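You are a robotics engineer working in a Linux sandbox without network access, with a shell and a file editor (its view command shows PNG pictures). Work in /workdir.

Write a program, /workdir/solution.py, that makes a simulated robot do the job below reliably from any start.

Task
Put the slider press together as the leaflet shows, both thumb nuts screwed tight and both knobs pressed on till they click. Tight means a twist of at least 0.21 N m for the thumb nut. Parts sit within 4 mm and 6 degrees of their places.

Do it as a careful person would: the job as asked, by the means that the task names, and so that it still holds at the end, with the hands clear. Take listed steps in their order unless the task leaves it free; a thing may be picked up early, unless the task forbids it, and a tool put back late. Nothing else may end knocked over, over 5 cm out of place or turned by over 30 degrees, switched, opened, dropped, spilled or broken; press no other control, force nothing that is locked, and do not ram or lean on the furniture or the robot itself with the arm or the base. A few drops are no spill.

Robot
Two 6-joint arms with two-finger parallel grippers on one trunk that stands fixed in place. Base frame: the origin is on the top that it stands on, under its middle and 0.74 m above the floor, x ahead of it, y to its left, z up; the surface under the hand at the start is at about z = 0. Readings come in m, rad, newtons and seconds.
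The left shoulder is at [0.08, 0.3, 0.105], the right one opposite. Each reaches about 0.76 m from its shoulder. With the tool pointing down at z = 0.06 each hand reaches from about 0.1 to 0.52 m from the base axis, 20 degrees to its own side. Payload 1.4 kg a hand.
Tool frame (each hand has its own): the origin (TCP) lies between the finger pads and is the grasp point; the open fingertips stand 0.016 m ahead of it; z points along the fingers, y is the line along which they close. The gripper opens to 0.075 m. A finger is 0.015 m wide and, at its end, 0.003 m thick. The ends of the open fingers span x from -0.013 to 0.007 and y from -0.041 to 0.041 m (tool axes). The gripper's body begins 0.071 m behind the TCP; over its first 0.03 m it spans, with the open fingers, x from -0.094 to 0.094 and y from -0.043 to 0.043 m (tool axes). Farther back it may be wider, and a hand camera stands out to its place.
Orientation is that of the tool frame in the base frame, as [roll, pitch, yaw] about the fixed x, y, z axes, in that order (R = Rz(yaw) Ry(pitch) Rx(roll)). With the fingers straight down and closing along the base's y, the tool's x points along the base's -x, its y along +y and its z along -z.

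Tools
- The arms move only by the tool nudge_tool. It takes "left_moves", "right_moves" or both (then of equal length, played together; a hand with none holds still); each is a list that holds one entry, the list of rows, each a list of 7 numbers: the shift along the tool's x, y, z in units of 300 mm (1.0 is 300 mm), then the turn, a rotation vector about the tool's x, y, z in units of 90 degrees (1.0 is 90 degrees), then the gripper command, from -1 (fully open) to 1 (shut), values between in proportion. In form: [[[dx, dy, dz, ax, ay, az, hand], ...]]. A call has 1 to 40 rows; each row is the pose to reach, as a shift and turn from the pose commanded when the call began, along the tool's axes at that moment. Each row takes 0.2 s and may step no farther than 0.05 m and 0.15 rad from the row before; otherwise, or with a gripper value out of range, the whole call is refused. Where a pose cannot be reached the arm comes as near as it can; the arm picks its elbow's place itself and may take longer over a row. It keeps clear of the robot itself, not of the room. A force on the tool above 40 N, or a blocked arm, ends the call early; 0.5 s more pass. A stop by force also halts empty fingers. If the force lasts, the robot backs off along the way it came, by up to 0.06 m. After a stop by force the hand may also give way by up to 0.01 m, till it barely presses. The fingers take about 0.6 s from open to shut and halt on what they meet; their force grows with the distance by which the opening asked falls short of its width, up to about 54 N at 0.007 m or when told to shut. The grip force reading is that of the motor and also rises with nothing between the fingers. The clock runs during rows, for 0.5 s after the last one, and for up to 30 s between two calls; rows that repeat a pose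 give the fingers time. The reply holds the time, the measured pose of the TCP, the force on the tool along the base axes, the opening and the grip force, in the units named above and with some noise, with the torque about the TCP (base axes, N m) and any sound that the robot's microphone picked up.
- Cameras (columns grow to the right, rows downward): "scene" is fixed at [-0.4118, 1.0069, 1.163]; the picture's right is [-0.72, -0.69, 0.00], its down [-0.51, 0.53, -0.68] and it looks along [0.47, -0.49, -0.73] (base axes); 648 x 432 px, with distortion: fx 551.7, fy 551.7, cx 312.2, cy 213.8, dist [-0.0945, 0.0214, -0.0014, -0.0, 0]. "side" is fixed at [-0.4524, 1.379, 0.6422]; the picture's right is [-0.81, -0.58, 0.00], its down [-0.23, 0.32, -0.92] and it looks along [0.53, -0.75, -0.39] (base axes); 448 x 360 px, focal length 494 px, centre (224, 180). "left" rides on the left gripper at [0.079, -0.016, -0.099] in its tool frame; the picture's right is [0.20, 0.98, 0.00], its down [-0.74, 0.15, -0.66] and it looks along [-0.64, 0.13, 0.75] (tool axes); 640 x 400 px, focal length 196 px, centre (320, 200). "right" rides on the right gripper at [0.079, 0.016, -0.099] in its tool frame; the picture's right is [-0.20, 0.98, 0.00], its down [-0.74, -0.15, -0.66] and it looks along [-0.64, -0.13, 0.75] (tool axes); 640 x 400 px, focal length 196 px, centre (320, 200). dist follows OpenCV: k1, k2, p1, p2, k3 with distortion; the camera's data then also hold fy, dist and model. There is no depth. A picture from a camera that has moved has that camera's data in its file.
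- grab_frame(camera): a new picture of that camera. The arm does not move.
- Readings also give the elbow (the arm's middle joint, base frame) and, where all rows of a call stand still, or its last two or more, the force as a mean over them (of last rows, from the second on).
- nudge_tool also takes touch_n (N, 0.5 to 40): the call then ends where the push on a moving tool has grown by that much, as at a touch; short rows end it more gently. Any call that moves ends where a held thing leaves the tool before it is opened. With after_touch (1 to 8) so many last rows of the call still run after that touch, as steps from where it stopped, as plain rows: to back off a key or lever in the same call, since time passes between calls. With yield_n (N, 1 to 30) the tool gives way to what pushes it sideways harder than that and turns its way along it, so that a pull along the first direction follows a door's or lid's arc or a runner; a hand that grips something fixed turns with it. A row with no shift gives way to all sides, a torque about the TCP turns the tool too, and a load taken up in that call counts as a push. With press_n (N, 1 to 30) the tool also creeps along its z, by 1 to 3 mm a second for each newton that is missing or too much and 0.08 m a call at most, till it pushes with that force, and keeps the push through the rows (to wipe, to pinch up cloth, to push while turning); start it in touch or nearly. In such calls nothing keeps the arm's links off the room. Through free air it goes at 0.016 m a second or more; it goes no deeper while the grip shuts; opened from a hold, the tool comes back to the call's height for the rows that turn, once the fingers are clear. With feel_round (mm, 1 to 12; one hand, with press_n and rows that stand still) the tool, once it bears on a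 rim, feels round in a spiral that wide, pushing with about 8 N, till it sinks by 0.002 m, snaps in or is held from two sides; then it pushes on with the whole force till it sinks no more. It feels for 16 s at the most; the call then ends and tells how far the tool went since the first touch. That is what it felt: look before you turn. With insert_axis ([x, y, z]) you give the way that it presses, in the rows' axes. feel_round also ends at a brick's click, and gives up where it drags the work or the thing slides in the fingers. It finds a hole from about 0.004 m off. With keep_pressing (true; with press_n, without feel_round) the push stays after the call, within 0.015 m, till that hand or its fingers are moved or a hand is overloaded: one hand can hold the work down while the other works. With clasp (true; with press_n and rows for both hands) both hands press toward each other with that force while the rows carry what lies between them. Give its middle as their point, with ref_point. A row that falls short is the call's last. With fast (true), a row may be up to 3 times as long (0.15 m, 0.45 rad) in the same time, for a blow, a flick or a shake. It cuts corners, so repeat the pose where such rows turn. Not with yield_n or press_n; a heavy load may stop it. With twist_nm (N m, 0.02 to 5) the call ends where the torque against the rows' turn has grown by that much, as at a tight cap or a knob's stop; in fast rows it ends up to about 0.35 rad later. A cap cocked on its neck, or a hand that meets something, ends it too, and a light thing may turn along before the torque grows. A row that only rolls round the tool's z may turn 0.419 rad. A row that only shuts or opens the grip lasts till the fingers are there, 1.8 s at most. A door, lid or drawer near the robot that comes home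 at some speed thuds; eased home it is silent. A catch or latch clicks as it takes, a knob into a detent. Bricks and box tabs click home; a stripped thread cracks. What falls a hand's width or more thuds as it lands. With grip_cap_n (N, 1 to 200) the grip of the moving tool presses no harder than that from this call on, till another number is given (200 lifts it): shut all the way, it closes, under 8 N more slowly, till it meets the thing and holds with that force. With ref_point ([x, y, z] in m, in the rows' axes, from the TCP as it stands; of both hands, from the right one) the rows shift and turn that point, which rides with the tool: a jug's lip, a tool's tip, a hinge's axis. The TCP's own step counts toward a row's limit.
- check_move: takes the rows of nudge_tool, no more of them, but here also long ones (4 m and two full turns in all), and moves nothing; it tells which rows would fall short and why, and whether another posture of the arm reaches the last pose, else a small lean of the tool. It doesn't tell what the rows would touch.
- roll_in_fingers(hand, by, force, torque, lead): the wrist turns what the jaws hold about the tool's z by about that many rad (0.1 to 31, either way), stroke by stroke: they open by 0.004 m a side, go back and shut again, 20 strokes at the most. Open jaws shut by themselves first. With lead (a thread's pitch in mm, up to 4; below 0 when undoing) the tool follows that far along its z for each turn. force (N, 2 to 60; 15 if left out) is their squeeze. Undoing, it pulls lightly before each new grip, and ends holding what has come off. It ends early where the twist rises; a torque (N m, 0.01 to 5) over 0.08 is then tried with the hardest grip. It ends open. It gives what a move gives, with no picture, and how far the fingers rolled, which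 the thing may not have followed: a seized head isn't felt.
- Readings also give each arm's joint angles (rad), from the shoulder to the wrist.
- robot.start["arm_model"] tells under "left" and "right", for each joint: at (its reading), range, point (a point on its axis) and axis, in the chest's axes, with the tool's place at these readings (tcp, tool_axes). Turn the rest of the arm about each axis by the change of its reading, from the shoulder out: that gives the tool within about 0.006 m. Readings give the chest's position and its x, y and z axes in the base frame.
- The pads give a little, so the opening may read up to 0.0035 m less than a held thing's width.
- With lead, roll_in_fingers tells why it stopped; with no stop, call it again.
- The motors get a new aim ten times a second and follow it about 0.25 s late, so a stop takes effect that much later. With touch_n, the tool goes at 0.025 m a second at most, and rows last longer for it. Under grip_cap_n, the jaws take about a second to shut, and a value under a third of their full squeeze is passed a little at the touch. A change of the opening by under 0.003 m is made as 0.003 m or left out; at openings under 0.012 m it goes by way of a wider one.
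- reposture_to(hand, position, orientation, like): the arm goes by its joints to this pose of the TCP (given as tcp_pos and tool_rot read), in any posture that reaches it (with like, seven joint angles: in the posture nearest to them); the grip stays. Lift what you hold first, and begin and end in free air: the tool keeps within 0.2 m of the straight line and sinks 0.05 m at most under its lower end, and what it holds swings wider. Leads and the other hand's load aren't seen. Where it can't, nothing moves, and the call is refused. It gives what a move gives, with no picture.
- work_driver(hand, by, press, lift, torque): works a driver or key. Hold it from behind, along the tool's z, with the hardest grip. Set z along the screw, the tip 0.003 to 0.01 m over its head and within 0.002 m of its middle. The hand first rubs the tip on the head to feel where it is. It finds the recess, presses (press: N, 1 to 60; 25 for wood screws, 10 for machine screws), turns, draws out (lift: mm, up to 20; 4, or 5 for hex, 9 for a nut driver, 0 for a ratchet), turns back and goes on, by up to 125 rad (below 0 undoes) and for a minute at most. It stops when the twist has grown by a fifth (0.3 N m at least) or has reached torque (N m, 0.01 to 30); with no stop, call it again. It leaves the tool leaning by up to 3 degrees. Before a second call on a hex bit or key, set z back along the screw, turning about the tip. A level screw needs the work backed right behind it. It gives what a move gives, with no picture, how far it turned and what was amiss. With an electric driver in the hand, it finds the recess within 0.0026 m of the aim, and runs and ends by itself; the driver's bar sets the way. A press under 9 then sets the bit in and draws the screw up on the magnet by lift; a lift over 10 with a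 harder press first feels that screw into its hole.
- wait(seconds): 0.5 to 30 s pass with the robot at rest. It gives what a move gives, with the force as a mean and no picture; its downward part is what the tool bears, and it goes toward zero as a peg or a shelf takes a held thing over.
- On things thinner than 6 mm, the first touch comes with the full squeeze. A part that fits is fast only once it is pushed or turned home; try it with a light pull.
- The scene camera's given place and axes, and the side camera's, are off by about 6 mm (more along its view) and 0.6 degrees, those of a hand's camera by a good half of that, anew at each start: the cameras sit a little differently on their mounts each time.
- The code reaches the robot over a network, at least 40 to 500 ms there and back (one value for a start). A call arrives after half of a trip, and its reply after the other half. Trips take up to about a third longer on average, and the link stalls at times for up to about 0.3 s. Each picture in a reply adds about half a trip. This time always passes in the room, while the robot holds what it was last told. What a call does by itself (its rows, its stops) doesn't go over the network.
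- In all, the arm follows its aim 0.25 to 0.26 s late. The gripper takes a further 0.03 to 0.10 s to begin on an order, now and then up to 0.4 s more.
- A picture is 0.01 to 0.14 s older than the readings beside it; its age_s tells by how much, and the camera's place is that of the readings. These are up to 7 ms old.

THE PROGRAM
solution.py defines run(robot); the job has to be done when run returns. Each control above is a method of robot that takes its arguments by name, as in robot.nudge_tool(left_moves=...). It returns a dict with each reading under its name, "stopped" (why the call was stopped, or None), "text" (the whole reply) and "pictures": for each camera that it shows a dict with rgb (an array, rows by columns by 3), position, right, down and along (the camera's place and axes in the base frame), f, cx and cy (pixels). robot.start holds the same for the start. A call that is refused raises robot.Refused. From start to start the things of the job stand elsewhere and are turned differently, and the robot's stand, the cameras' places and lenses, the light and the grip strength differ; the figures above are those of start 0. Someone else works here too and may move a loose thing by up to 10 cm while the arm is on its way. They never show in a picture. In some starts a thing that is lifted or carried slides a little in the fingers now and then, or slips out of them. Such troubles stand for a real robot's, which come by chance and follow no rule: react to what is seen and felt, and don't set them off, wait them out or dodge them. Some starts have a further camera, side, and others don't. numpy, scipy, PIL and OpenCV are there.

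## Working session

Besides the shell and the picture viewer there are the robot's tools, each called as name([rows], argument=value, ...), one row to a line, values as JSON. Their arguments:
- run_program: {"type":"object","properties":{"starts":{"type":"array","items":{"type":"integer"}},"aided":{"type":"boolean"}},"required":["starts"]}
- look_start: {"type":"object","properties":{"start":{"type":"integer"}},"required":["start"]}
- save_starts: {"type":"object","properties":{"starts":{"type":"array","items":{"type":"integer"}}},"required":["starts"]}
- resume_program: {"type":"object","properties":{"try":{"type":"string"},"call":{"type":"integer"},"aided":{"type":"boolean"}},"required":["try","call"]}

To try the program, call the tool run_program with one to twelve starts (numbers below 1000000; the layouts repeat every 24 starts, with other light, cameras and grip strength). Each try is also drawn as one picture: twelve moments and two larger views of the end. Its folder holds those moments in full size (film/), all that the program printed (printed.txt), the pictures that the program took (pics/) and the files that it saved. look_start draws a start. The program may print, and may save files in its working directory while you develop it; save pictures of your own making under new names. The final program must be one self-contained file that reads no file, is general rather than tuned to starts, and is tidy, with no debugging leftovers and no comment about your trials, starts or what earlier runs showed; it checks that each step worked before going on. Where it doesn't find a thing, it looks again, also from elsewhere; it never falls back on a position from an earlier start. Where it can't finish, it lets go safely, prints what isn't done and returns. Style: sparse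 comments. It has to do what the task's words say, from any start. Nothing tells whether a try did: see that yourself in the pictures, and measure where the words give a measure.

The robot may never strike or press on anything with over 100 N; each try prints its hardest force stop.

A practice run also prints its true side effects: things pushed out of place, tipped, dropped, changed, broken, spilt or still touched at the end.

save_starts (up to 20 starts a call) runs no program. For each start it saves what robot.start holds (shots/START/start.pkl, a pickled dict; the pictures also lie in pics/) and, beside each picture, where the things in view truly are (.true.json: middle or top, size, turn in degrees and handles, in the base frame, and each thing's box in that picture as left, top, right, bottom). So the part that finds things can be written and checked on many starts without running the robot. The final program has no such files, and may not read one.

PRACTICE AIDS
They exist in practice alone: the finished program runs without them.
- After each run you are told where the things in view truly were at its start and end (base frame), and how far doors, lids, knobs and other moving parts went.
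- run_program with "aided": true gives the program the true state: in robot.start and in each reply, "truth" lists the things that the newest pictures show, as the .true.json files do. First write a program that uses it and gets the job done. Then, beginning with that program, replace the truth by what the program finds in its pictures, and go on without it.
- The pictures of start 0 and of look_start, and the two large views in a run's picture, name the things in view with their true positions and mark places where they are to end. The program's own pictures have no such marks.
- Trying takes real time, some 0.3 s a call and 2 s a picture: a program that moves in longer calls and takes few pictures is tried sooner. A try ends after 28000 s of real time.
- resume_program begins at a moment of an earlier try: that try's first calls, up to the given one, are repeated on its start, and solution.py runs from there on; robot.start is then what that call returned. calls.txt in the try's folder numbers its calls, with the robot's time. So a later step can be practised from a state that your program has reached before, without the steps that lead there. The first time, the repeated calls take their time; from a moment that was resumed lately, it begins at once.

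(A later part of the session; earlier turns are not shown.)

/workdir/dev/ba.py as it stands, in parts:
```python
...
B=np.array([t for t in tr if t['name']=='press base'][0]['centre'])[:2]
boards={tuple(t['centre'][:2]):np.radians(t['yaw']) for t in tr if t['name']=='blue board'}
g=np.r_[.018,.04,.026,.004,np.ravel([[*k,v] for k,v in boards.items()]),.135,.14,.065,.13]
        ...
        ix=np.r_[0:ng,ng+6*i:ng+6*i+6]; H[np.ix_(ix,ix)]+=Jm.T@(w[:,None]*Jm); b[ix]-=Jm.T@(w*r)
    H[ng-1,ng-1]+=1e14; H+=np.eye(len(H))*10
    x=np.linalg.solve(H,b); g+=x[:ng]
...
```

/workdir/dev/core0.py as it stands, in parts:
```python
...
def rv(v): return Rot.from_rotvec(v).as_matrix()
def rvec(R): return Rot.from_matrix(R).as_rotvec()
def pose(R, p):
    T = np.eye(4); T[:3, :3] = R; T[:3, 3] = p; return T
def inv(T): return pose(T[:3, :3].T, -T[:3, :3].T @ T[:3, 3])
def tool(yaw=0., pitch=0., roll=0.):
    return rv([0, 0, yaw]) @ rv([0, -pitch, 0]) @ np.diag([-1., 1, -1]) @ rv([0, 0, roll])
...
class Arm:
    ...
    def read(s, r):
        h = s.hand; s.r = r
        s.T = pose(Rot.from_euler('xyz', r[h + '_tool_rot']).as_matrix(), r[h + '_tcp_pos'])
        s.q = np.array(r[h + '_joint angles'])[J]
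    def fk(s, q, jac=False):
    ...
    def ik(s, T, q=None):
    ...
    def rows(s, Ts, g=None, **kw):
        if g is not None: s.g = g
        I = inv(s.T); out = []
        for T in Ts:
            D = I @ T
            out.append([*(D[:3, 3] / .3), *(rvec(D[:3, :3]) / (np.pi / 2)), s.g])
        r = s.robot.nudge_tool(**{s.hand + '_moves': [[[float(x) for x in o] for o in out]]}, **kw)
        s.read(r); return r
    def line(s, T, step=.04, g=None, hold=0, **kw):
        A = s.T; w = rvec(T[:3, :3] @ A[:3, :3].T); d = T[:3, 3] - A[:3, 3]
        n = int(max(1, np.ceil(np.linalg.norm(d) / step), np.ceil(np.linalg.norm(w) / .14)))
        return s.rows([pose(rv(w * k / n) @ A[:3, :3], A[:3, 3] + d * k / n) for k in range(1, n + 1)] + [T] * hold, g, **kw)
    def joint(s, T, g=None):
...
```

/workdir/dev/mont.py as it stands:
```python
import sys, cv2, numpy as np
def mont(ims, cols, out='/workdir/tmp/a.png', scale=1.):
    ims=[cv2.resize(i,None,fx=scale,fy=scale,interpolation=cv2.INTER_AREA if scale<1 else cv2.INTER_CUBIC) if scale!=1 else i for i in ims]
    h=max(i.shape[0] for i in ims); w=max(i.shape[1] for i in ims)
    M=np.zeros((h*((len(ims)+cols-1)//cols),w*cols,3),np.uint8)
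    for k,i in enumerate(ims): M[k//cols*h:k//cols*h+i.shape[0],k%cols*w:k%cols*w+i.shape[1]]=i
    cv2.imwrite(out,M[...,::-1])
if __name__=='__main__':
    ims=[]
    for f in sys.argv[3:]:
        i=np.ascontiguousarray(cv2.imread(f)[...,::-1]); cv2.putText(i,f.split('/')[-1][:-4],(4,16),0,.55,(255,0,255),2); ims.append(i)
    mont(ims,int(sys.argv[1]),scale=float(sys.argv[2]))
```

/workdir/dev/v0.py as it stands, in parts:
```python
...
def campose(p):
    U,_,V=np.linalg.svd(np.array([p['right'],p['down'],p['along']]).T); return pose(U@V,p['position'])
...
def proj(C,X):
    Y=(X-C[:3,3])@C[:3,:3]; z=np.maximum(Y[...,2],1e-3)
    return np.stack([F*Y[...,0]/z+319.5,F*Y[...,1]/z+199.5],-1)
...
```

```bash
cd /workdir/dev; sed -i 's/H\[ng-1,ng-1\]+=1e14;/H[np.arange(4,10),np.arange(4,10)]+=1e14*np.array([1,1,0,1,1,0]);/' ba.py; python3 ba.py ../runs/005_start12 | head -2; python3 ba.py ../runs/005_start17 | head -2
cat > armfit.py <<'E'
from v0 import *
import sys
np.set_printoptions(precision=2,suppress=True,linewidth=200)
for run in sys.argv[1:]:
  st=pickle.load(open(run+'/log.pkl','rb'))['start']; log=pickle.load(open(run+'/ba.pkl','rb'))
  for h in('left','right'):
    A=Arm(None,h,st); L=[l for l in log if l['hand']==h]
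    M=inv(L[0]['T'])@L[0]['C0']
    def tau(q):
        T,Jm=A.fk(q,True)
        # lever arms for gravity about each joint
        Tt=np.eye(4); Ts=[]; ax=[];pt=[]
        for i in range(6):
            ax.append(Tt[:3,:3]@A.ax[i]); pt.append(Tt[:3,:3]@A.pt[i]+Tt[:3,3])
            R=rv(A.ax[i]*(q[i]-A.at[i])); Tt=Tt@pose(R,A.pt[i]-R@A.pt[i])
        ms=[(1.4,(pt[1]+pt[2])/2,1),(1.0,(pt[2]+pt[3])/2,2),(.45,(pt[3]+pt[4])/2,3),(.4,pt[5],4),(.8,(T@[-.035,0,-.08,1])[:3],5)]
        return np.array([sum(ax[i]@np.cross(c-pt[i],[0,0,-9.81*m]) for m,c,k in ms if k>=i) for i in range(6)])
    for i,l in enumerate(L):
        l['tau']=tau(l['q']); l['dir']=np.sign(l['q']-L[i-1]['q'])*(i>0)
        l['Tq']=inv(A.fk(l['q']))@l['T']
    for mode in('o','ob','og','ogs','ogd','ogsb','ogsdb','ogsbh'):
        def f(x):
            out=[]
            for l in L:
                dq=x[:6]+('g' in mode)*x[12:18]*l['tau']+('s' in mode)*x[18:24]*np.tanh(l['tau']/.05)+('d' in mode)*x[24:30]*l['dir']+('h' in mode)*x[36:42]*(l['q']-[.7,0,1.6,1.1,1.57,0])
                C=pose(rv(x[33:36]*('b' in mode)),x[30:33]*('b' in mode))@A.fk(l['q']+dq)@l['Tq']@M@pose(rv(x[9:12]),x[6:9])
                out.append(np.r_[1e3*(C[:3,3]-l['C'][:3,3]),300*rvec(C[:3,:3]@l['C'][:3,:3].T)])
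            return np.r_[np.ravel(out),x*10,x[9:12]*50]
        s=least_squares(f,np.zeros(42),x_scale=.01,loss='soft_l1'); r=s.fun[:6*len(L)].reshape(-1,6); x=s.x
        print(run[-7:],h,mode,'rms mm',r[:,:3].std(0),'deg',np.degrees(r[:,3:].std(0)/300))
        if mode in('o','ogsdb','ogsbh'): print('    off',np.degrees(x[:6]),'mount',x[6:9]*1e3,np.degrees(x[9:12]),'\n    g',np.degrees(x[12:18]),'s',np.degrees(x[18:24]),'d',np.degrees(x[24:30]),'\n    b',x[30:33]*1e3,np.degrees(x[33:36]),'h',np.degrees(x[36:]))
    print('tau',np.min([l['tau'] for l in L],0),np.max([l['tau'] for l in L],0))
E
python3 armfit.py ../runs/005_start12 ../runs/005_start17
```

```text
[ 0.0188  0.0422  0.0244  0.0065  0.398  -0.252  -1.5374  0.388   0.365
 -1.5686  0.1341  0.1405  0.0629  0.1283] 0.23903032391514428
[ 0.0187  0.0421  0.0244  0.007   0.308  -0.33   -1.3364  0.343   0.297
 -1.5236  0.1342  0.1399  0.0629  0.1282] 0.24791374802059127
start12 left o rms mm [2.64 3.68 3.16] deg [0.54 0.45 0.27]
    off [ 1.83 -0.93  2.92 -3.91  1.2  -0.07] mount [-1.47 -0.76 -5.71] [-0.3  -0.02 -0.03] 
    g [0. 0. 0. 0. 0. 0.] s [0. 0. 0. 0. 0. 0.] d [0. 0. 0. 0. 0. 0.] 
    b [0. 0. 0.] [0. 0. 0.] h [0. 0. 0. 0. 0. 0.]
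start12 left ob rms mm [1.55 0.97 1.76] deg [0.2  0.27 0.23]
start12 left og rms mm [2.31 3.73 2.55] deg [0.64 0.34 0.27]
start12 left ogs rms mm [2.31 3.73 2.53] deg [0.64 0.34 0.28]
start12 left ogd rms mm [2.19 3.94 2.49] deg [0.61 0.31 0.25]
start12 left ogsb rms mm [1.57 0.94 1.64] deg [0.17 0.21 0.23]
start12 left ogsdb rms mm [1.38 0.9  1.57] deg [0.17 0.19 0.18]
    off [-0.01  0.68 -1.44 -0.61 -0.5  -1.32] mount [ 0.72 -5.    3.21] [-0.27 -0.12  0.04] 
    g [-0.    0.06  0.25 -0.   -0.35  1.48] s [ 0.    0.68 -1.44 -0.61  0.17  0.22] d [-0.13 -0.1   0.    0.04 -0.03 -0.08] 
    b [-9.49  0.49 -6.  ] [-0.22 -1.42  0.18] h [0. 0. 0. 0. 0. 0.]
start12 left ogsbh rms mm [1.41 0.89 1.59] deg [0.15 0.19 0.19]
    off [ 0.01  2.12 -3.74 -0.34 -0.45 -1.36] mount [ 0.62 -5.9   3.84] [-0.1  -0.06  0.02] 
    g [ 0.   -0.39  0.83  0.19  3.21  0.46] s [-0.    2.12 -3.74 -0.34  0.16 -0.04] d [ 0.  0. -0. -0. -0. -0.] 
    b [-10.     0.63  -8.32] [-0.29 -1.43  0.17] h [-0.44  3.49  0.3   0.84  2.19 -0.26]
tau [ 0.    1.21  5.41  0.46 -0.25 -0.06] [0.   7.6  6.76 1.48 0.16 0.05]
start12 right o rms mm [2.1  0.77 1.96] deg [0.46 0.26 0.26]
    off [ 1.4   0.12  1.76 -1.11  2.51 -2.18] mount [ 2.83 -1.01 -3.96] [-0.22 -0.1  -0.2 ] 
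    g [0. 0. 0. 0. 0. 0.] s [0. 0. 0. 0. 0. 0.] d [0. 0. 0. 0. 0. 0.] 
    b [0. 0. 0.] [0. 0. 0.] h [0. 0. 0. 0. 0. 0.]
start12 right ob rms mm [1.21 0.8  1.47] deg [0.18 0.24 0.17]
start12 right og rms mm [1.74 0.97 1.66] deg [0.43 0.16 0.23]
start12 right ogs rms mm [1.73 0.97 1.67] deg [0.43 0.16 0.23]
start12 right ogd rms mm [1.6  1.11 1.56] deg [0.43 0.15 0.21]
start12 right ogsb rms mm [1.08 0.61 1.17] deg [0.19 0.14 0.15]
start12 right ogsdb rms mm [0.99 0.54 1.08] deg [0.18 0.13 0.11]
    off [ 0.23  0.37 -0.99  0.44  0.96 -2.33] mount [ 2.73 -2.73 -1.82] [-0.13 -0.13 -0.19] 
    g [-0.    0.08  0.35 -0.07  0.28 -0.23] s [ 0.    0.37 -0.99  0.44  0.11  0.36] d [-0.11 -0.02  0.07  0.04 -0.05 -0.03] 
    b [ 4.24  1.25 -6.47] [ 0.27 -1.96  0.31] h [0. 0. 0. 0. 0. 0.]
start12 right ogsbh rms mm [1.03 0.61 1.17] deg [0.18 0.15 0.13]
    off [ 0.26 -0.15 -0.54  0.19  1.   -2.34] mount [ 2.91 -2.67 -1.69] [-0.16 -0.12 -0.14] 
    g [-0.    0.24  0.24  0.31  0.31 -0.77] s [ 0.   -0.15 -0.54  0.19  0.09  0.64] d [-0.  0.  0. -0.  0.  0.] 
    b [ 4.1   1.07 -6.  ] [ 0.21 -1.91  0.33] h [-0.11 -1.16  0.31  0.74  0.08  0.12]
tau [ 0.    1.47  5.39  0.42 -0.21 -0.05] [ 0.   10.17  6.5   1.37  0.24  0.05]
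start17 left o rms mm [2.05 1.93 1.66] deg [0.35 0.39 0.3 ]
    off [-0.47  0.82  0.69  1.03  0.15 -2.53] mount [ 1.44 -2.2  -0.73] [-0.34  0.1   0.17] 
    g [0. 0. 0. 0. 0. 0.] s [0. 0. 0. 0. 0. 0.] d [0. 0. 0. 0. 0. 0.] 
    b [0. 0. 0.] [0. 0. 0.] h [0. 0. 0. 0. 0. 0.]
start17 left ob rms mm [1.87 1.5  1.49] deg [0.19 0.38 0.2 ]
start17 left og rms mm [2.02 1.77 1.82] deg [0.29 0.34 0.27]
start17 left ogs rms mm [2.06 1.77 1.8 ] deg [0.25 0.33 0.24]
start17 left ogd rms mm [2.1  1.62 1.77] deg [0.29 0.33 0.23]
start17 left ogsb rms mm [1.79 1.48 1.4 ] deg [0.18 0.3  0.21]
start17 left ogsdb rms mm [1.84 1.38 1.36] deg [0.18 0.29 0.18]
    off [ 0.    0.43 -0.93  1.37  0.08 -1.76] mount [ 0.99 -2.4  -0.38] [-0.09 -0.04  0.05] 
    g [0.   0.1  0.25 0.14 0.59 4.3 ] s [-0.    0.43 -0.93  1.42  0.1   0.07] d [-0.13 -0.07 -0.03  0.02  0.05  0.01] 
    b [ 9.47 -2.78 -4.11] [-0.76 -1.28 -0.17] h [0. 0. 0. 0. 0. 0.]
start17 left ogsbh rms mm [1.73 1.49 1.43] deg [0.18 0.31 0.19]
    off [ 0.04  1.18 -2.06  1.42  0.02 -1.7 ] mount [ 1.16 -3.2   0.49] [ 0.01 -0.03  0.07] 
    g [ 0.   -0.14  0.53  0.33  2.9   4.08] s [-0.    1.18 -2.06  1.52  0.1   0.21] d [-0.  0. -0.  0. -0. -0.] 
    b [ 9.18 -1.72 -5.13] [-0.67 -1.32 -0.2 ] h [-0.26  2.06  0.43  0.65  1.77  0.09]
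tau [ 0.    1.11  5.41  0.19 -0.26 -0.06] [0.   8.36 6.8  1.51 0.22 0.05]
start17 right o rms mm [1.77 0.97 1.68] deg [0.31 0.37 0.27]
    off [-0.47  0.05  1.44 -0.    0.2  -0.84] mount [-2.43 -2.63 -3.27] [-0.65  0.06 -0.02] 
    g [0. 0. 0. 0. 0. 0.] s [0. 0. 0. 0. 0. 0.] d [0. 0. 0. 0. 0. 0.] 
    b [0. 0. 0.] [0. 0. 0.] h [0. 0. 0. 0. 0. 0.]
start17 right ob rms mm [1.61 0.86 1.43] deg [0.16 0.35 0.25]
start17 right og rms mm [1.74 0.79 1.71] deg [0.28 0.3  0.2 ]
start17 right ogs rms mm [1.75 0.8  1.7 ] deg [0.29 0.29 0.2 ]
start17 right ogd rms mm [1.73 0.75 1.64] deg [0.26 0.33 0.14]
start17 right ogsb rms mm [1.54 0.71 1.16] deg [0.16 0.27 0.19]
start17 right ogsdb rms mm [1.5  0.65 1.08] deg [0.16 0.27 0.11]
    off [-0.22  0.12 -0.43  0.62 -0.3  -0.38] mount [-2.17 -3.89 -2.21] [-0.59  0.03  0.02] 
    g [ 0.    0.09  0.3  -0.02  0.49  0.16] s [ 0.    0.12 -0.43  0.62  0.06  0.31] d [-0.09 -0.    0.07  0.05 -0.05 -0.15] 
    b [ 9.09  1.64 -1.68] [ 0.57 -1.41 -0.05] h [0. 0. 0. 0. 0. 0.]
start17 right ogsbh rms mm [1.52 0.69 1.12] deg [0.15 0.28 0.15]
    off [-0.12  0.03 -0.65  0.27 -0.17 -0.24] mount [-2.05 -4.21 -1.71] [-0.58  0.1   0.07] 
    g [-0.    0.12  0.41  0.49  0.72 -0.59] s [-0.    0.03 -0.65  0.27  0.06  0.79] d [-0.  0. -0. -0. -0. -0.] 
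    b [ 8.58  0.83 -0.28] [ 0.55 -1.37  0.03] h [-0.25  0.06  0.49  1.25  0.08  0.13]
tau [ 0.    1.26  5.35  0.43 -0.25 -0.05] [0.   7.8  6.42 1.35 0.19 0.05]
```

```bash
cd /workdir/dev; cat > crops.py <<'E'
from v0 import *
from mont import mont
best={}
for run in ['../runs/005_start12','../runs/005_start17']:
    D=pickle.load(open(run+'/log.pkl','rb')); ba=pickle.load(open(run+'/ba.pkl','rb'))
    for l,b in zip(D['log'],ba):
        for t in l['truth']:
            X=np.array(t['centre']); C=b['C']; Y=(X-C[:3,3])@C[:3,:3]; uv=proj(C,X)
            if t['name'] in('blue board','leaflet') or Y[2]<.02 or not(30<uv[0]<610 and 25<uv[1]<170): continue
            best.setdefault(t['name'],[]).append((np.linalg.norm(Y),X,C,l['pic']['rgb'],max(t['size'])))
ims=[]
for n,L in best.items():
    L.sort(key=lambda a:a[0])
    for d,X,C,im,sz in L[:4]:
        z=(X-C[:3,3])/d; x=np.cross(z,[0,0,1]); x/=np.linalg.norm(x); y=np.cross(z,x)
        s=np.linspace(-.7,.7,400)*sz
        uv=proj(C,X+s[None,:,None]*x+s[:,None,None]*y).astype(np.float32)
        ims.append(cv2.remap(im,uv[...,0],uv[...,1],cv2.INTER_CUBIC)); cv2.putText(ims[-1],'%.3f'%d,(4,20),0,.7,(255,0,255),2)
mont(ims,8,scale=.6)
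E
python3 crops.py
```

```text
(no output)
```

View /workdir/tmp/a.png

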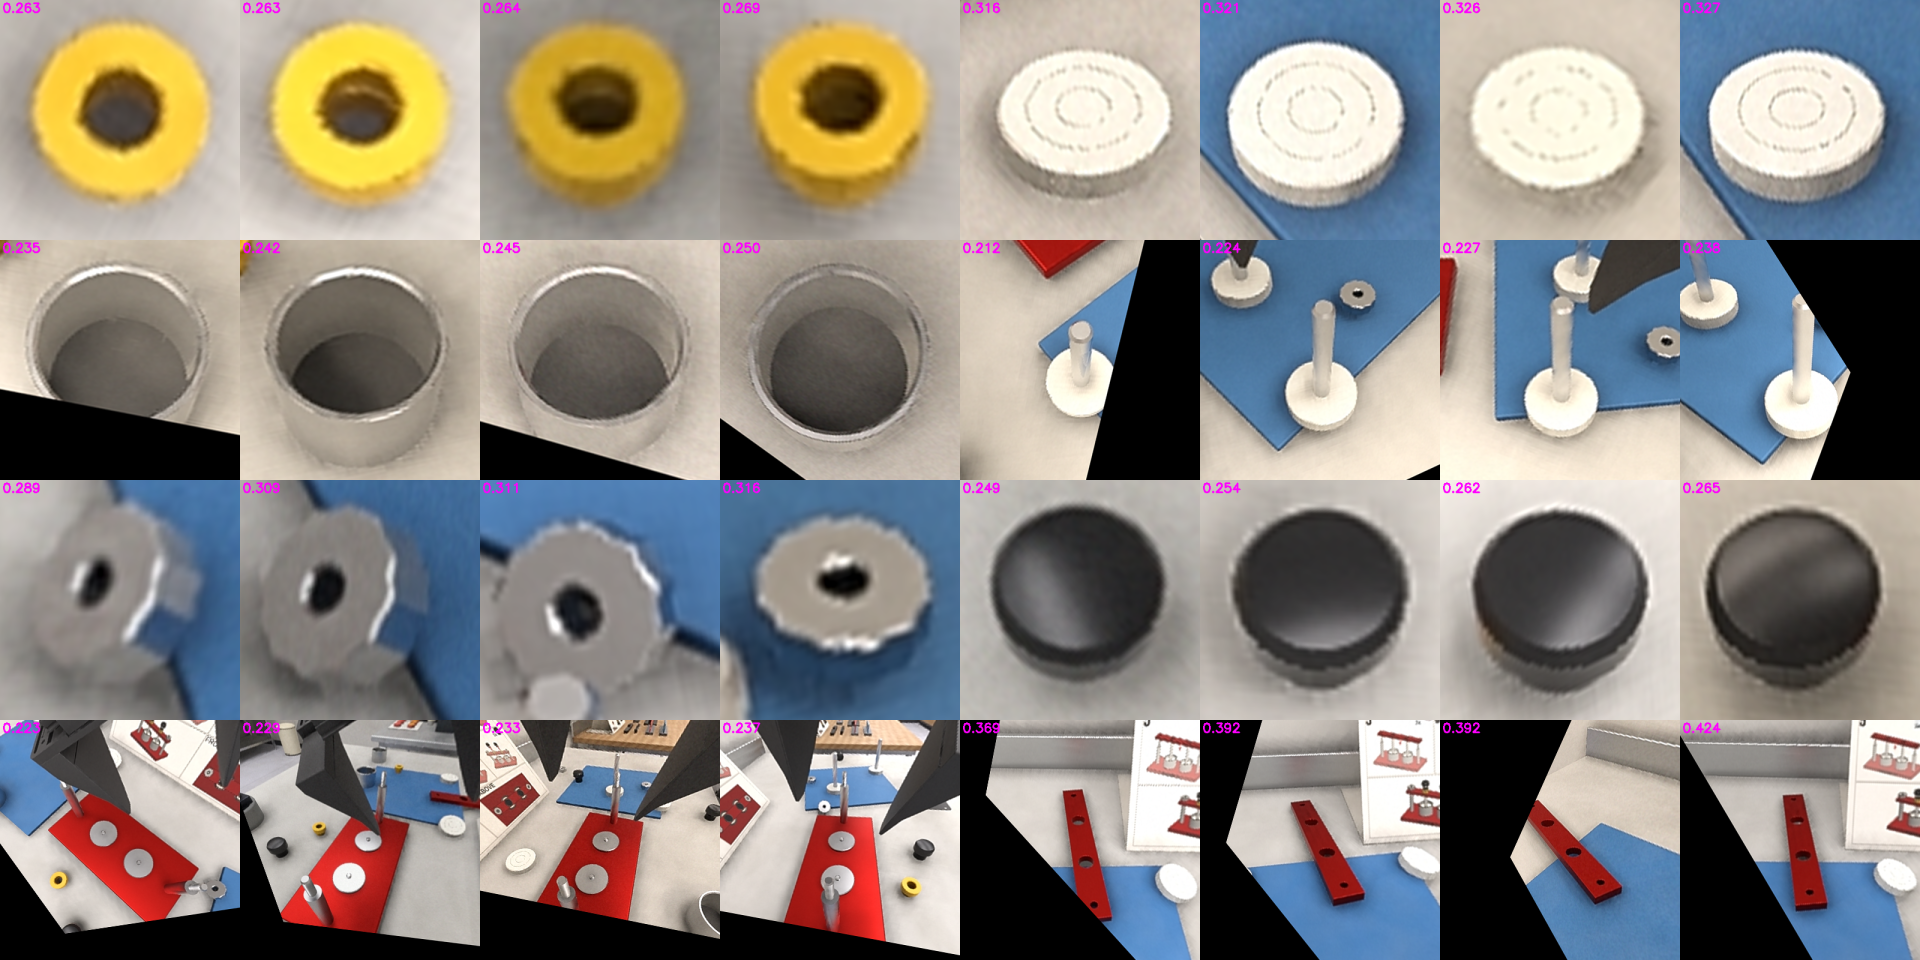

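```bash
cd /workdir/dev; cat > e3.py <<'E'
def run(robot):
    L = Arm(robot, 'left'); R = Arm(robot, 'right')
    log = []; extra = []
    def grab(A, to, **kw):
        p = robot.grab_frame(camera=A.hand)
        r = A.r
        to.append(dict(hand=A.hand, T=A.T, q=A.q, pic=p['pictures'][A.hand], truth=p.get('truth'), r={k: v for k, v in r.items() if k not in ('pictures', 'truth')}, **kw))
    def go(A, T, g=None):
        r = A.joint(T, g)
        if r['stopped']: print(r['stopped'])
        for k in r:
            if 'reach' in k: print(k, r[k])
    def polar(sy, az, r, z, pitch, roll):
        az = np.radians(az) * sy
        return pose(tool(az, pitch, np.radians(roll) * sy), [.06 + r * np.cos(az), sy * .3 + r * np.sin(az), z])
    for A, sy in ((L, 1), (R, -1)):
        A.line(pose(tool(0, 0.), A.T[:3, 3] + [0, 0, .05]))
    L.joint(polar(1, 60, .28, .24, .5, 0)); R.joint(polar(-1, 60, .28, .24, .5, 0))
    for A, sy in ((L, 1), (R, -1)):
        for az in (95, 60, 25, -10, -45):
            go(A, polar(sy, az, .31, .185, .15, 85)); grab(A, log)
        for az in (-55, -15, 25):
            go(A, polar(sy, az, .38, .21, .3, 0)); grab(A, log)
        for az in (-55, -20, 15, 50):
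            go(A, polar(sy, az, .31, .185, .15, -85)); grab(A, log)
        go(A, polar(sy, 60, .38, .21, .3, 0)); grab(A, log)
        go(A, polar(sy, 60, .28, .24, .5, 0))
        for g in (1, .7, .3, -.3, -1):
            A.rows([A.T] * 5, g); grab(A, extra, kind='own')
    # right camera looks at the left gripper
    go(R, polar(-1, -10, .3, .24, .5, 0))
    go(R, pose(tool(np.radians(60), .55, -.45), [.27, -.09, .27])); print(R.q)
    for g in (-1, 1):
      for pitch, yaw, roll in [(.55, -30, -110), (.55, -30, -60), (.55, -30, 0), (.55, -30, 60), (.55, -30, 110), (1.3, -60, 90), (1.3, -60, 45), (1.3, -60, 0), (1.3, -60, -45), (1.3, -60, -90), (1.3, -10, -90), (1.3, -10, 0), (1.3, -10, 90)][::-g]:
        Rm = tool(np.radians(yaw), pitch, np.radians(roll))
        go(L, pose(Rm, np.array([.35, .07, .29]) - Rm @ [-.03, 0, -.05]), g); R.read(L.r)
        grab(R, extra, kind='other', TL=L.T, qL=L.q)
    pickle.dump(dict(start=robot.start, log=log, extra=extra), open('log.pkl', 'wb'))
E
cat core0.py e3.py > ../solution.py
```

```text
(no output)
```

run_program(starts=[20], aided=true)

```text
start 20: the program ran to its end; ended at 165 s after 132 calls; force stops 0; side effects: none; picture: runs/006_start20/film.png
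truly, at the start (base frame, m): press bridge middle [0.522, 0.459, 0.014], turned -90.0 degrees; forming disc middle [0.321, 0.224, 0.013], turned 94.0 degrees; forming ring middle [0.437, 0.489, 0.029], turned -90.0 degrees; plunger middle [0.186, 0.023, 0.053], turned -158.0 degrees; guide bush middle [0.355, 0.349, 0.019], turned 178.0 degrees; forming disc middle [0.17, 0.117, 0.006], turned -171.0 degrees; forming ring middle [0.223, 0.549, 0.021], turned -153.0 degrees; plunger middle [0.156, -0.336, 0.053], turned -73.0 degrees; guide bush middle [0.606, 0.38, 0.011], turned 87.0 degrees; thumb nut middle [0.488, -0.382, 0.013], turned 83.0 degrees; press knob middle [0.375, -0.356, 0.025], turned 93.0 degrees; thumb nut middle [0.17, -0.118, 0.008], turned 65.0 degrees; press knob middle [0.54, -0.23, 0.017], turned -62.0 degrees; blue board middle [0.388, 0.365, 0.004], turned -90.0 degrees; blue board middle [0.321, -0.283, 0.004], turned -74.0 degrees; press base middle [0.358, 0.05, 0.065], turned -90.0 degrees
truly, at the end (base frame, m): press bridge middle [0.522, 0.459, 0.014], turned -90.0 degrees; forming disc middle [0.321, 0.224, 0.013], turned 94.0 degrees; forming ring middle [0.437, 0.489, 0.029], turned -90.0 degrees; plunger middle [0.186, 0.023, 0.053], turned -158.0 degrees; guide bush middle [0.355, 0.349, 0.019], turned 178.0 degrees; forming disc middle [0.17, 0.117, 0.006], turned -171.0 degrees; forming ring middle [0.223, 0.549, 0.021], turned -153.0 degrees; plunger middle [0.156, -0.336, 0.053], turned -73.0 degrees; guide bush middle [0.606, 0.38, 0.011], turned 87.0 degrees; thumb nut middle [0.488, -0.382, 0.013], turned 83.0 degrees; press knob middle [0.375, -0.356, 0.025], turned 93.0 degrees; thumb nut middle [0.17, -0.118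, 0.008], turned 65.0 degrees; press knob middle [0.54, -0.23, 0.017], turned -62.0 degrees; press base middle [0.358, 0.05, 0.065], turned -90.0 degrees; leaflet middle [0.651, 0.029, 0.133], turned -92.0 degrees; blue board middle [0.321, -0.283, 0.004], turned -74.0 degrees
[ 0.801 -0.112  1.388  1.332  1.456 -0.653]
```

```bash
cd /workdir; python3 dev/mont.py 4 .75 $(ls runs/006_start20/pics/*left.png | sed -n 2,17p); cp tmp/a.png tmp/b.png;  python3 dev/mont.py 4 .75 $(ls runs/006_start20/pics/*right.png | sed -n 20,35p)
```

```text
(no output)
```

View /workdir/tmp/b.png

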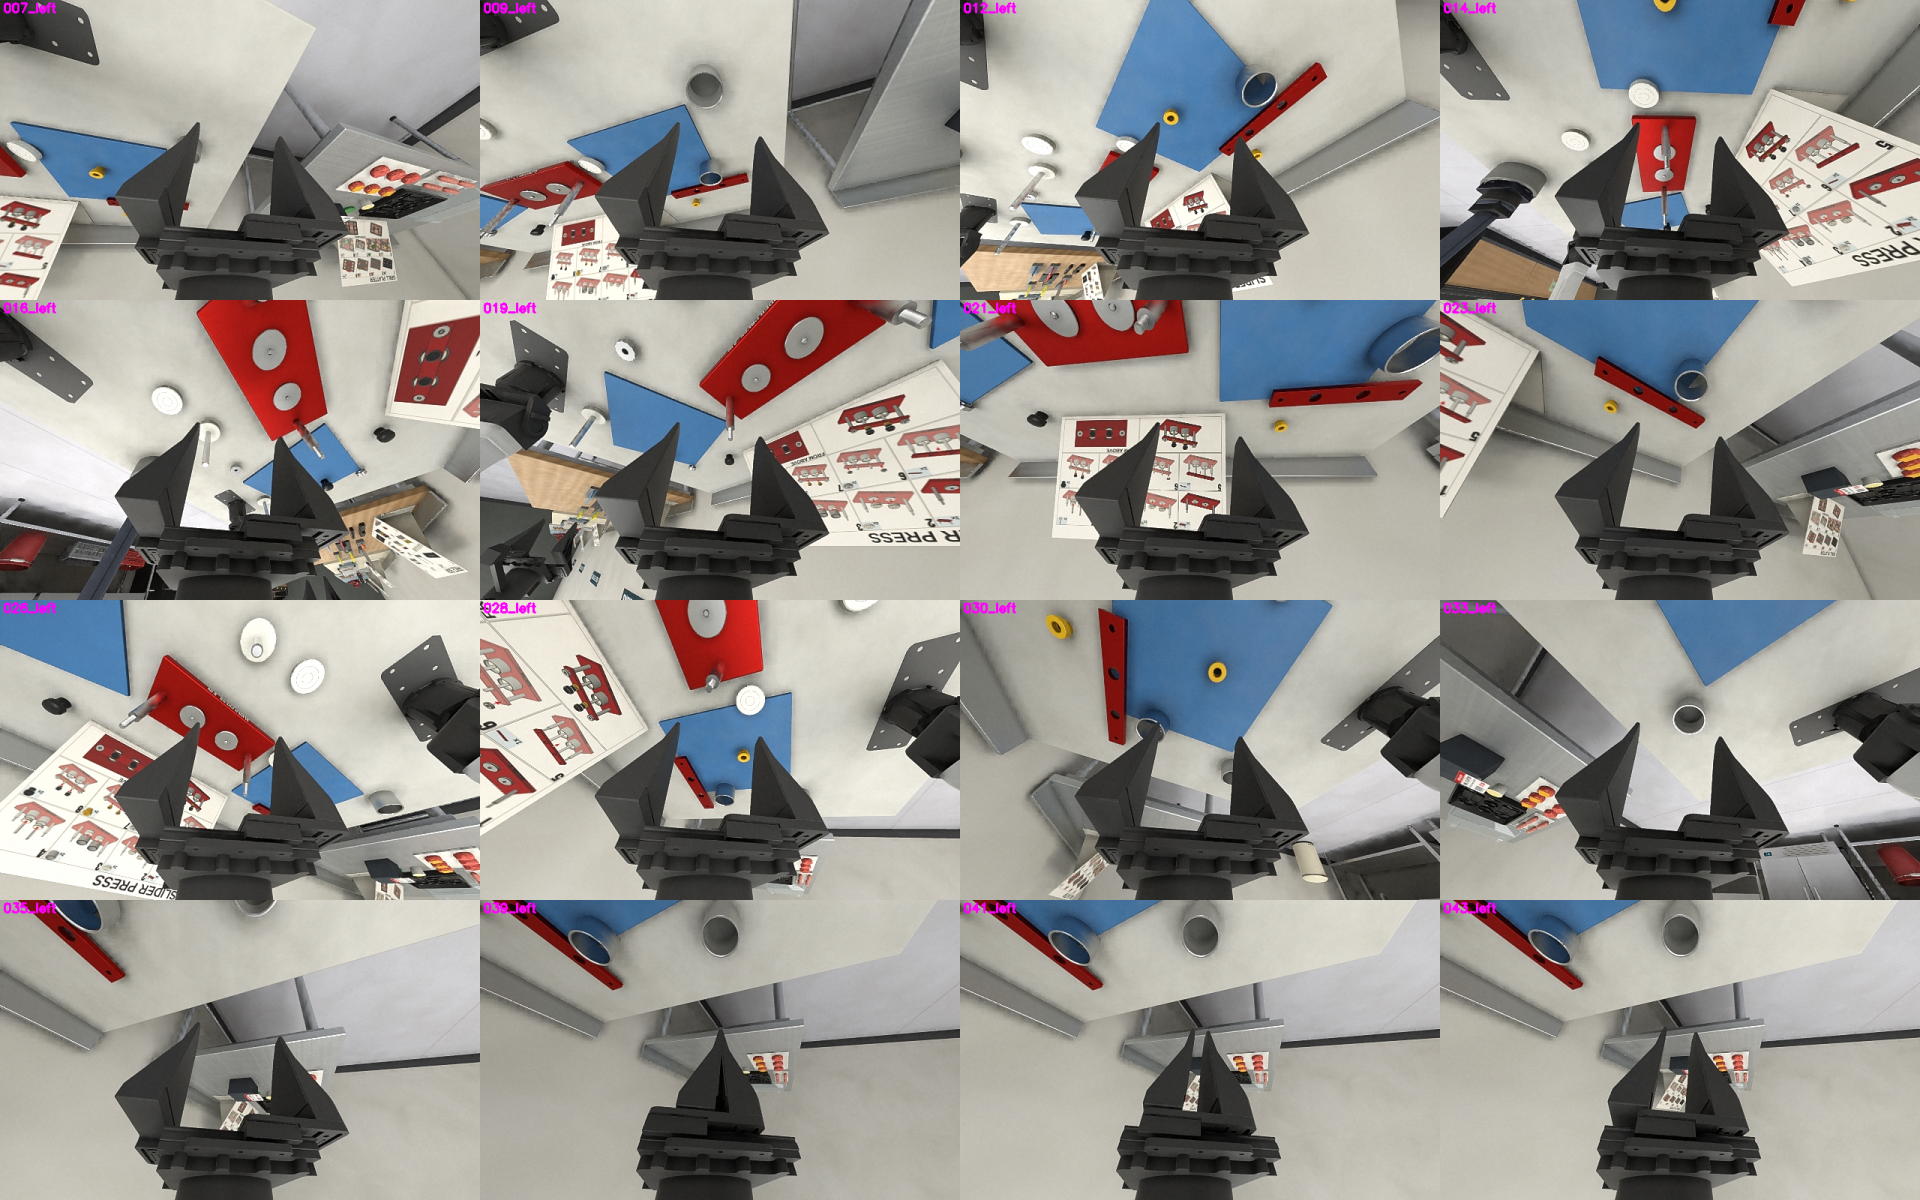

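View /workdir/tmp/a.png

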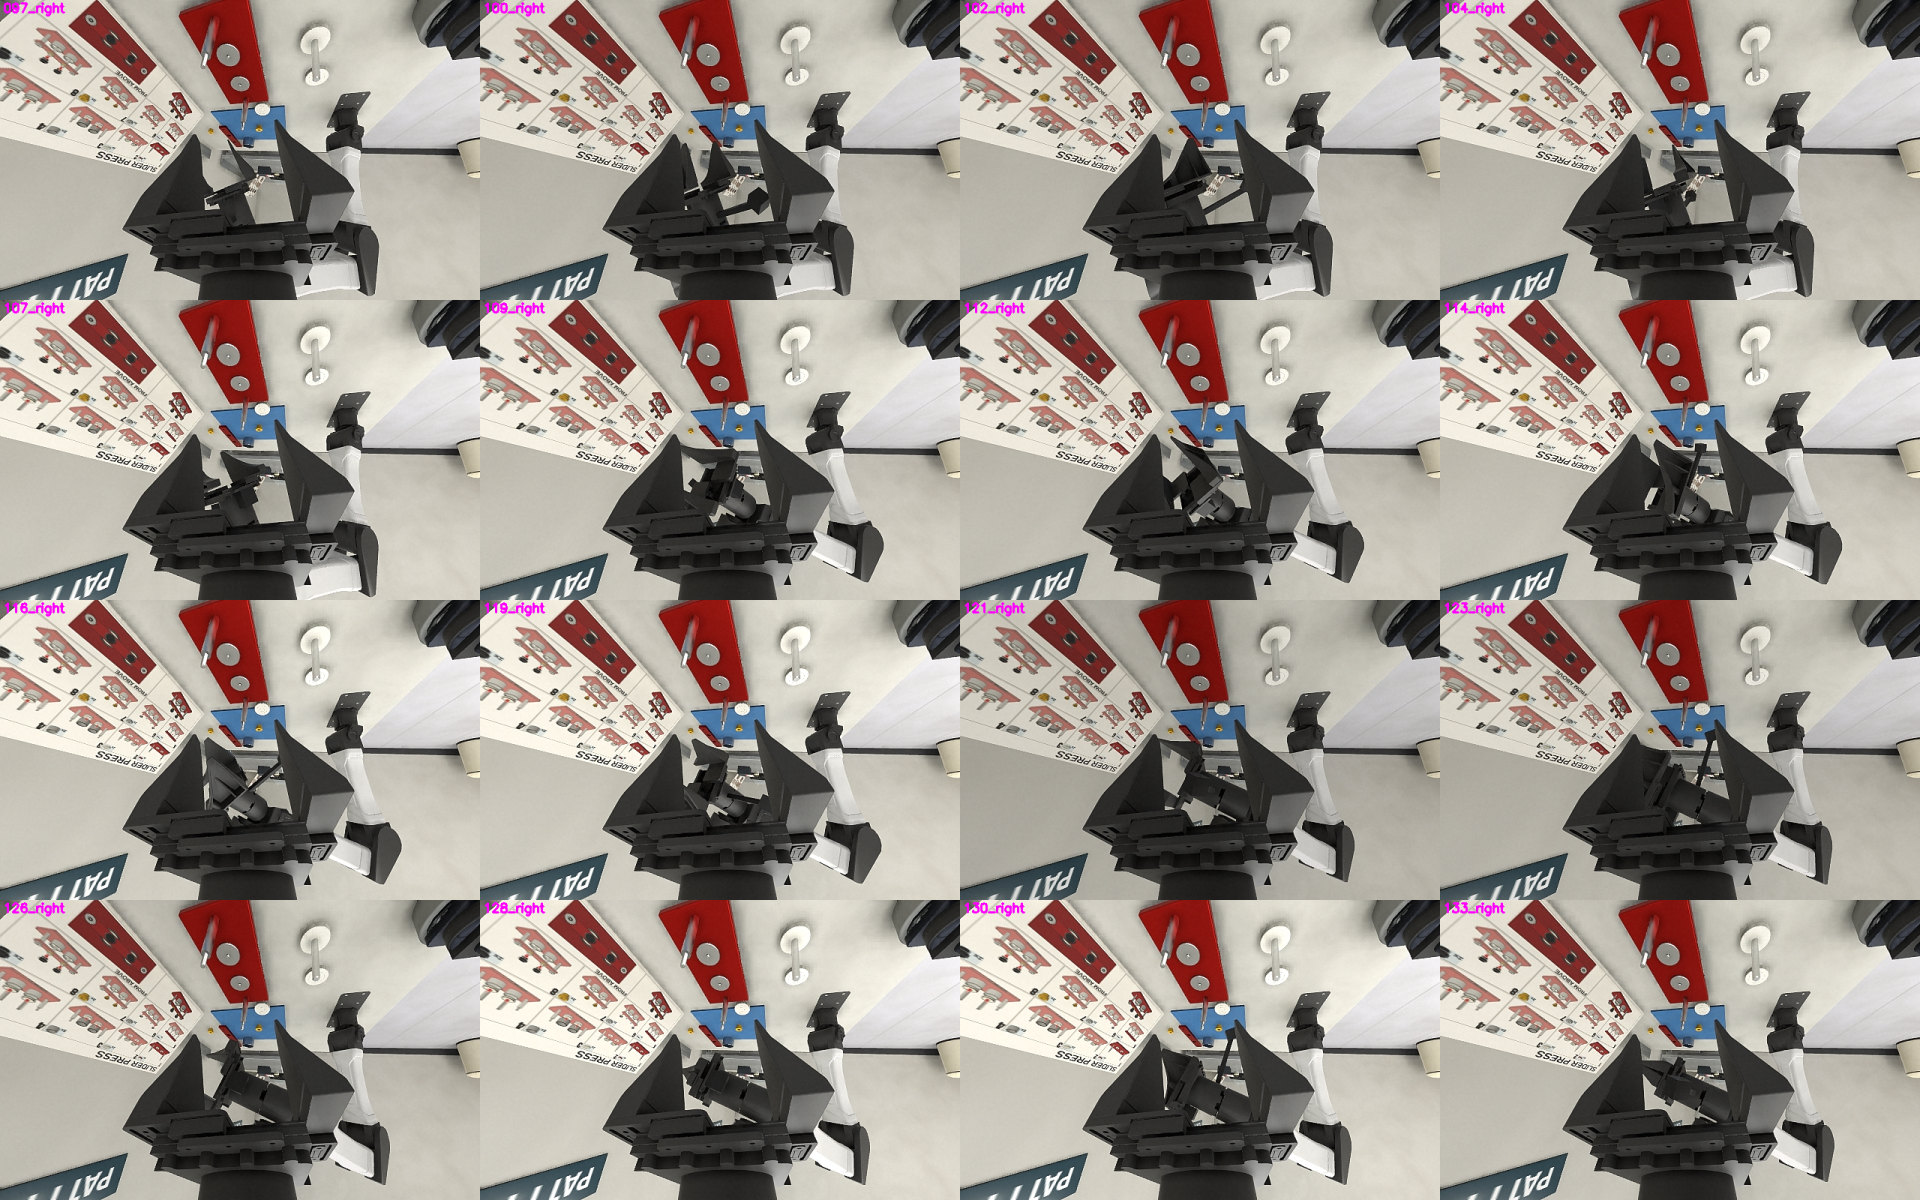

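```bash
cd /workdir/dev; python3 - <<'E'
s=open('e3.py').read()
s=s.replace("go(R, pose(tool(np.radians(60), .55, -.45), [.27, -.09, .27]))","go(R, pose(tool(np.radians(25), .75, 0), [.34, -.13, .31]))")
s=s.replace("np.array([.35, .07, .29])","np.array([.35, .04, .27])")
s=s.replace("(1.3, -10, 90)][::-g]","(1.3, -10, 90), (.4, -50, 0), (.4, -50, -90)][::-g]")
open('e3.py','w').write(s)
from v0 import *
st=pickle.load(open('../shots/20/start.pkl','rb')); A=Arm(None,'right',st); M=inv(A.T)@campose(st['pictures']['right'])
T=pose(tool(np.radians(25), .75, 0), [.34, -.13, .31]); print(A.ik(T), proj(T@M,np.array([[.35,.04,.27],[.41,.0,.22]])),(T@M)[:3,3])
E
cat core0.py e3.py > ../solution.py
```

```text
(array([ 0.58136197, -0.10286256,  1.28457831,  1.21502175,  1.66947227,
        0.10649825]), np.float64(5.423546488205093e-08)) [[475.70754527 139.44445883]
 [393.26856778 122.7432829 ]] [ 0.21899637 -0.16807064  0.32873602]
```

run_program(starts=[20], aided=true)

```text
start 20: the program ran to its end; ended at 176 s after 140 calls; force stops 0; side effects: none; picture: runs/007_start20/film.png
truly, at the start (base frame, m): press bridge middle [0.522, 0.459, 0.014], turned -90.0 degrees; forming disc middle [0.321, 0.224, 0.013], turned 94.0 degrees; forming ring middle [0.437, 0.489, 0.029], turned -90.0 degrees; plunger middle [0.186, 0.023, 0.053], turned -158.0 degrees; guide bush middle [0.355, 0.349, 0.019], turned 178.0 degrees; forming disc middle [0.17, 0.117, 0.006], turned -171.0 degrees; forming ring middle [0.223, 0.549, 0.021], turned -153.0 degrees; plunger middle [0.156, -0.336, 0.053], turned -73.0 degrees; guide bush middle [0.606, 0.38, 0.011], turned 87.0 degrees; thumb nut middle [0.488, -0.382, 0.013], turned 83.0 degrees; press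 knob middle [0.375, -0.356, 0.025], turned 93.0 degrees; thumb nut middle [0.17, -0.118, 0.008], turned 65.0 degrees; press knob middle [0.54, -0.23, 0.017], turned -62.0 degrees; blue board middle [0.388, 0.365, 0.004], turned -90.0 degrees; blue board middle [0.321, -0.283, 0.004], turned -74.0 degrees; press base middle [0.358, 0.05, 0.065], turned -90.0 degrees
truly, at the end (base frame, m): press bridge middle [0.522, 0.459, 0.014], turned -90.0 degrees; forming disc middle [0.321, 0.224, 0.013], turned 94.0 degrees; forming ring middle [0.437, 0.489, 0.029], turned -90.0 degrees; plunger middle [0.186, 0.023, 0.053], turned -158.0 degrees; guide bush middle [0.355, 0.349, 0.019], turned 178.0 degrees; forming disc middle [0.17, 0.117, 0.006], turned -171.0 degrees; forming ring middle [0.223, 0.549, 0.021], turned -153.0 degrees; plunger middle [0.156, -0.336, 0.053], turned -73.0 degrees; guide bush middle [0.606, 0.38, 0.011], turned 87.0 degrees; thumb nut middle [0.488, -0.382, 0.013], turned 83.0 degrees; press knob middle [0.375, -0.356, 0.025], turned 93.0 degrees; thumb nut middle [0.17, -0.118, 0.008], turned 65.0 degrees; press knob middle [0.54, -0.23, 0.017], turned -62.0 degrees; press base middle [0.358, 0.05, 0.065], turned -90.0 degrees; leaflet middle [0.651, 0.029, 0.133], turned -92.0 degrees; blue board middle [0.321, -0.283, 0.004], turned -74.0 degrees
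[ 0.579 -0.091  1.274  1.223  1.667  0.101]
unreach left [ 0.36611312 -0.00185482  0.23273686] 0.00800118526255375
unreach left [ 0.36611312 -0.00185482  0.23273686] 0.008001185262553672
```

```bash
cd /workdir/dev; python3 ba.py ../runs/007_start20 | head -2; python3 - <<'E'
from v0 import *
from mont import mont
D=pickle.load(open('../runs/007_start20/log.pkl','rb'))
ex=[e for e in D['extra'] if e['kind']=='other']
ims=[]
for e in ex[:15]:
    im=e['pic']['rgb']; C=campose(e['pic']); X=(e['TL']@[-.02,0,-.06,1])[:3]; d=np.linalg.norm(X-C[:3,3])
    z=(X-C[:3,3])/d; x=np.cross(z,[0,0,1]); x/=np.linalg.norm(x); y=np.cross(z,x)
    s=np.linspace(-.13,.13,380)
    uv=proj(C,X+s[None,:,None]*x+s[:,None,None]*y).astype(np.float32)
    ims.append((255*(cv2.remap(im,uv[...,0],uv[...,1],cv2.INTER_CUBIC)/255)**.6).astype(np.uint8))
mont(ims,5)
E
```

```text
[ 0.0195  0.0421  0.0245  0.0057  0.321  -0.283  -1.2939  0.388   0.365
 -1.5715  0.1344  0.1391  0.063   0.1281] 0.22011735289440604
```

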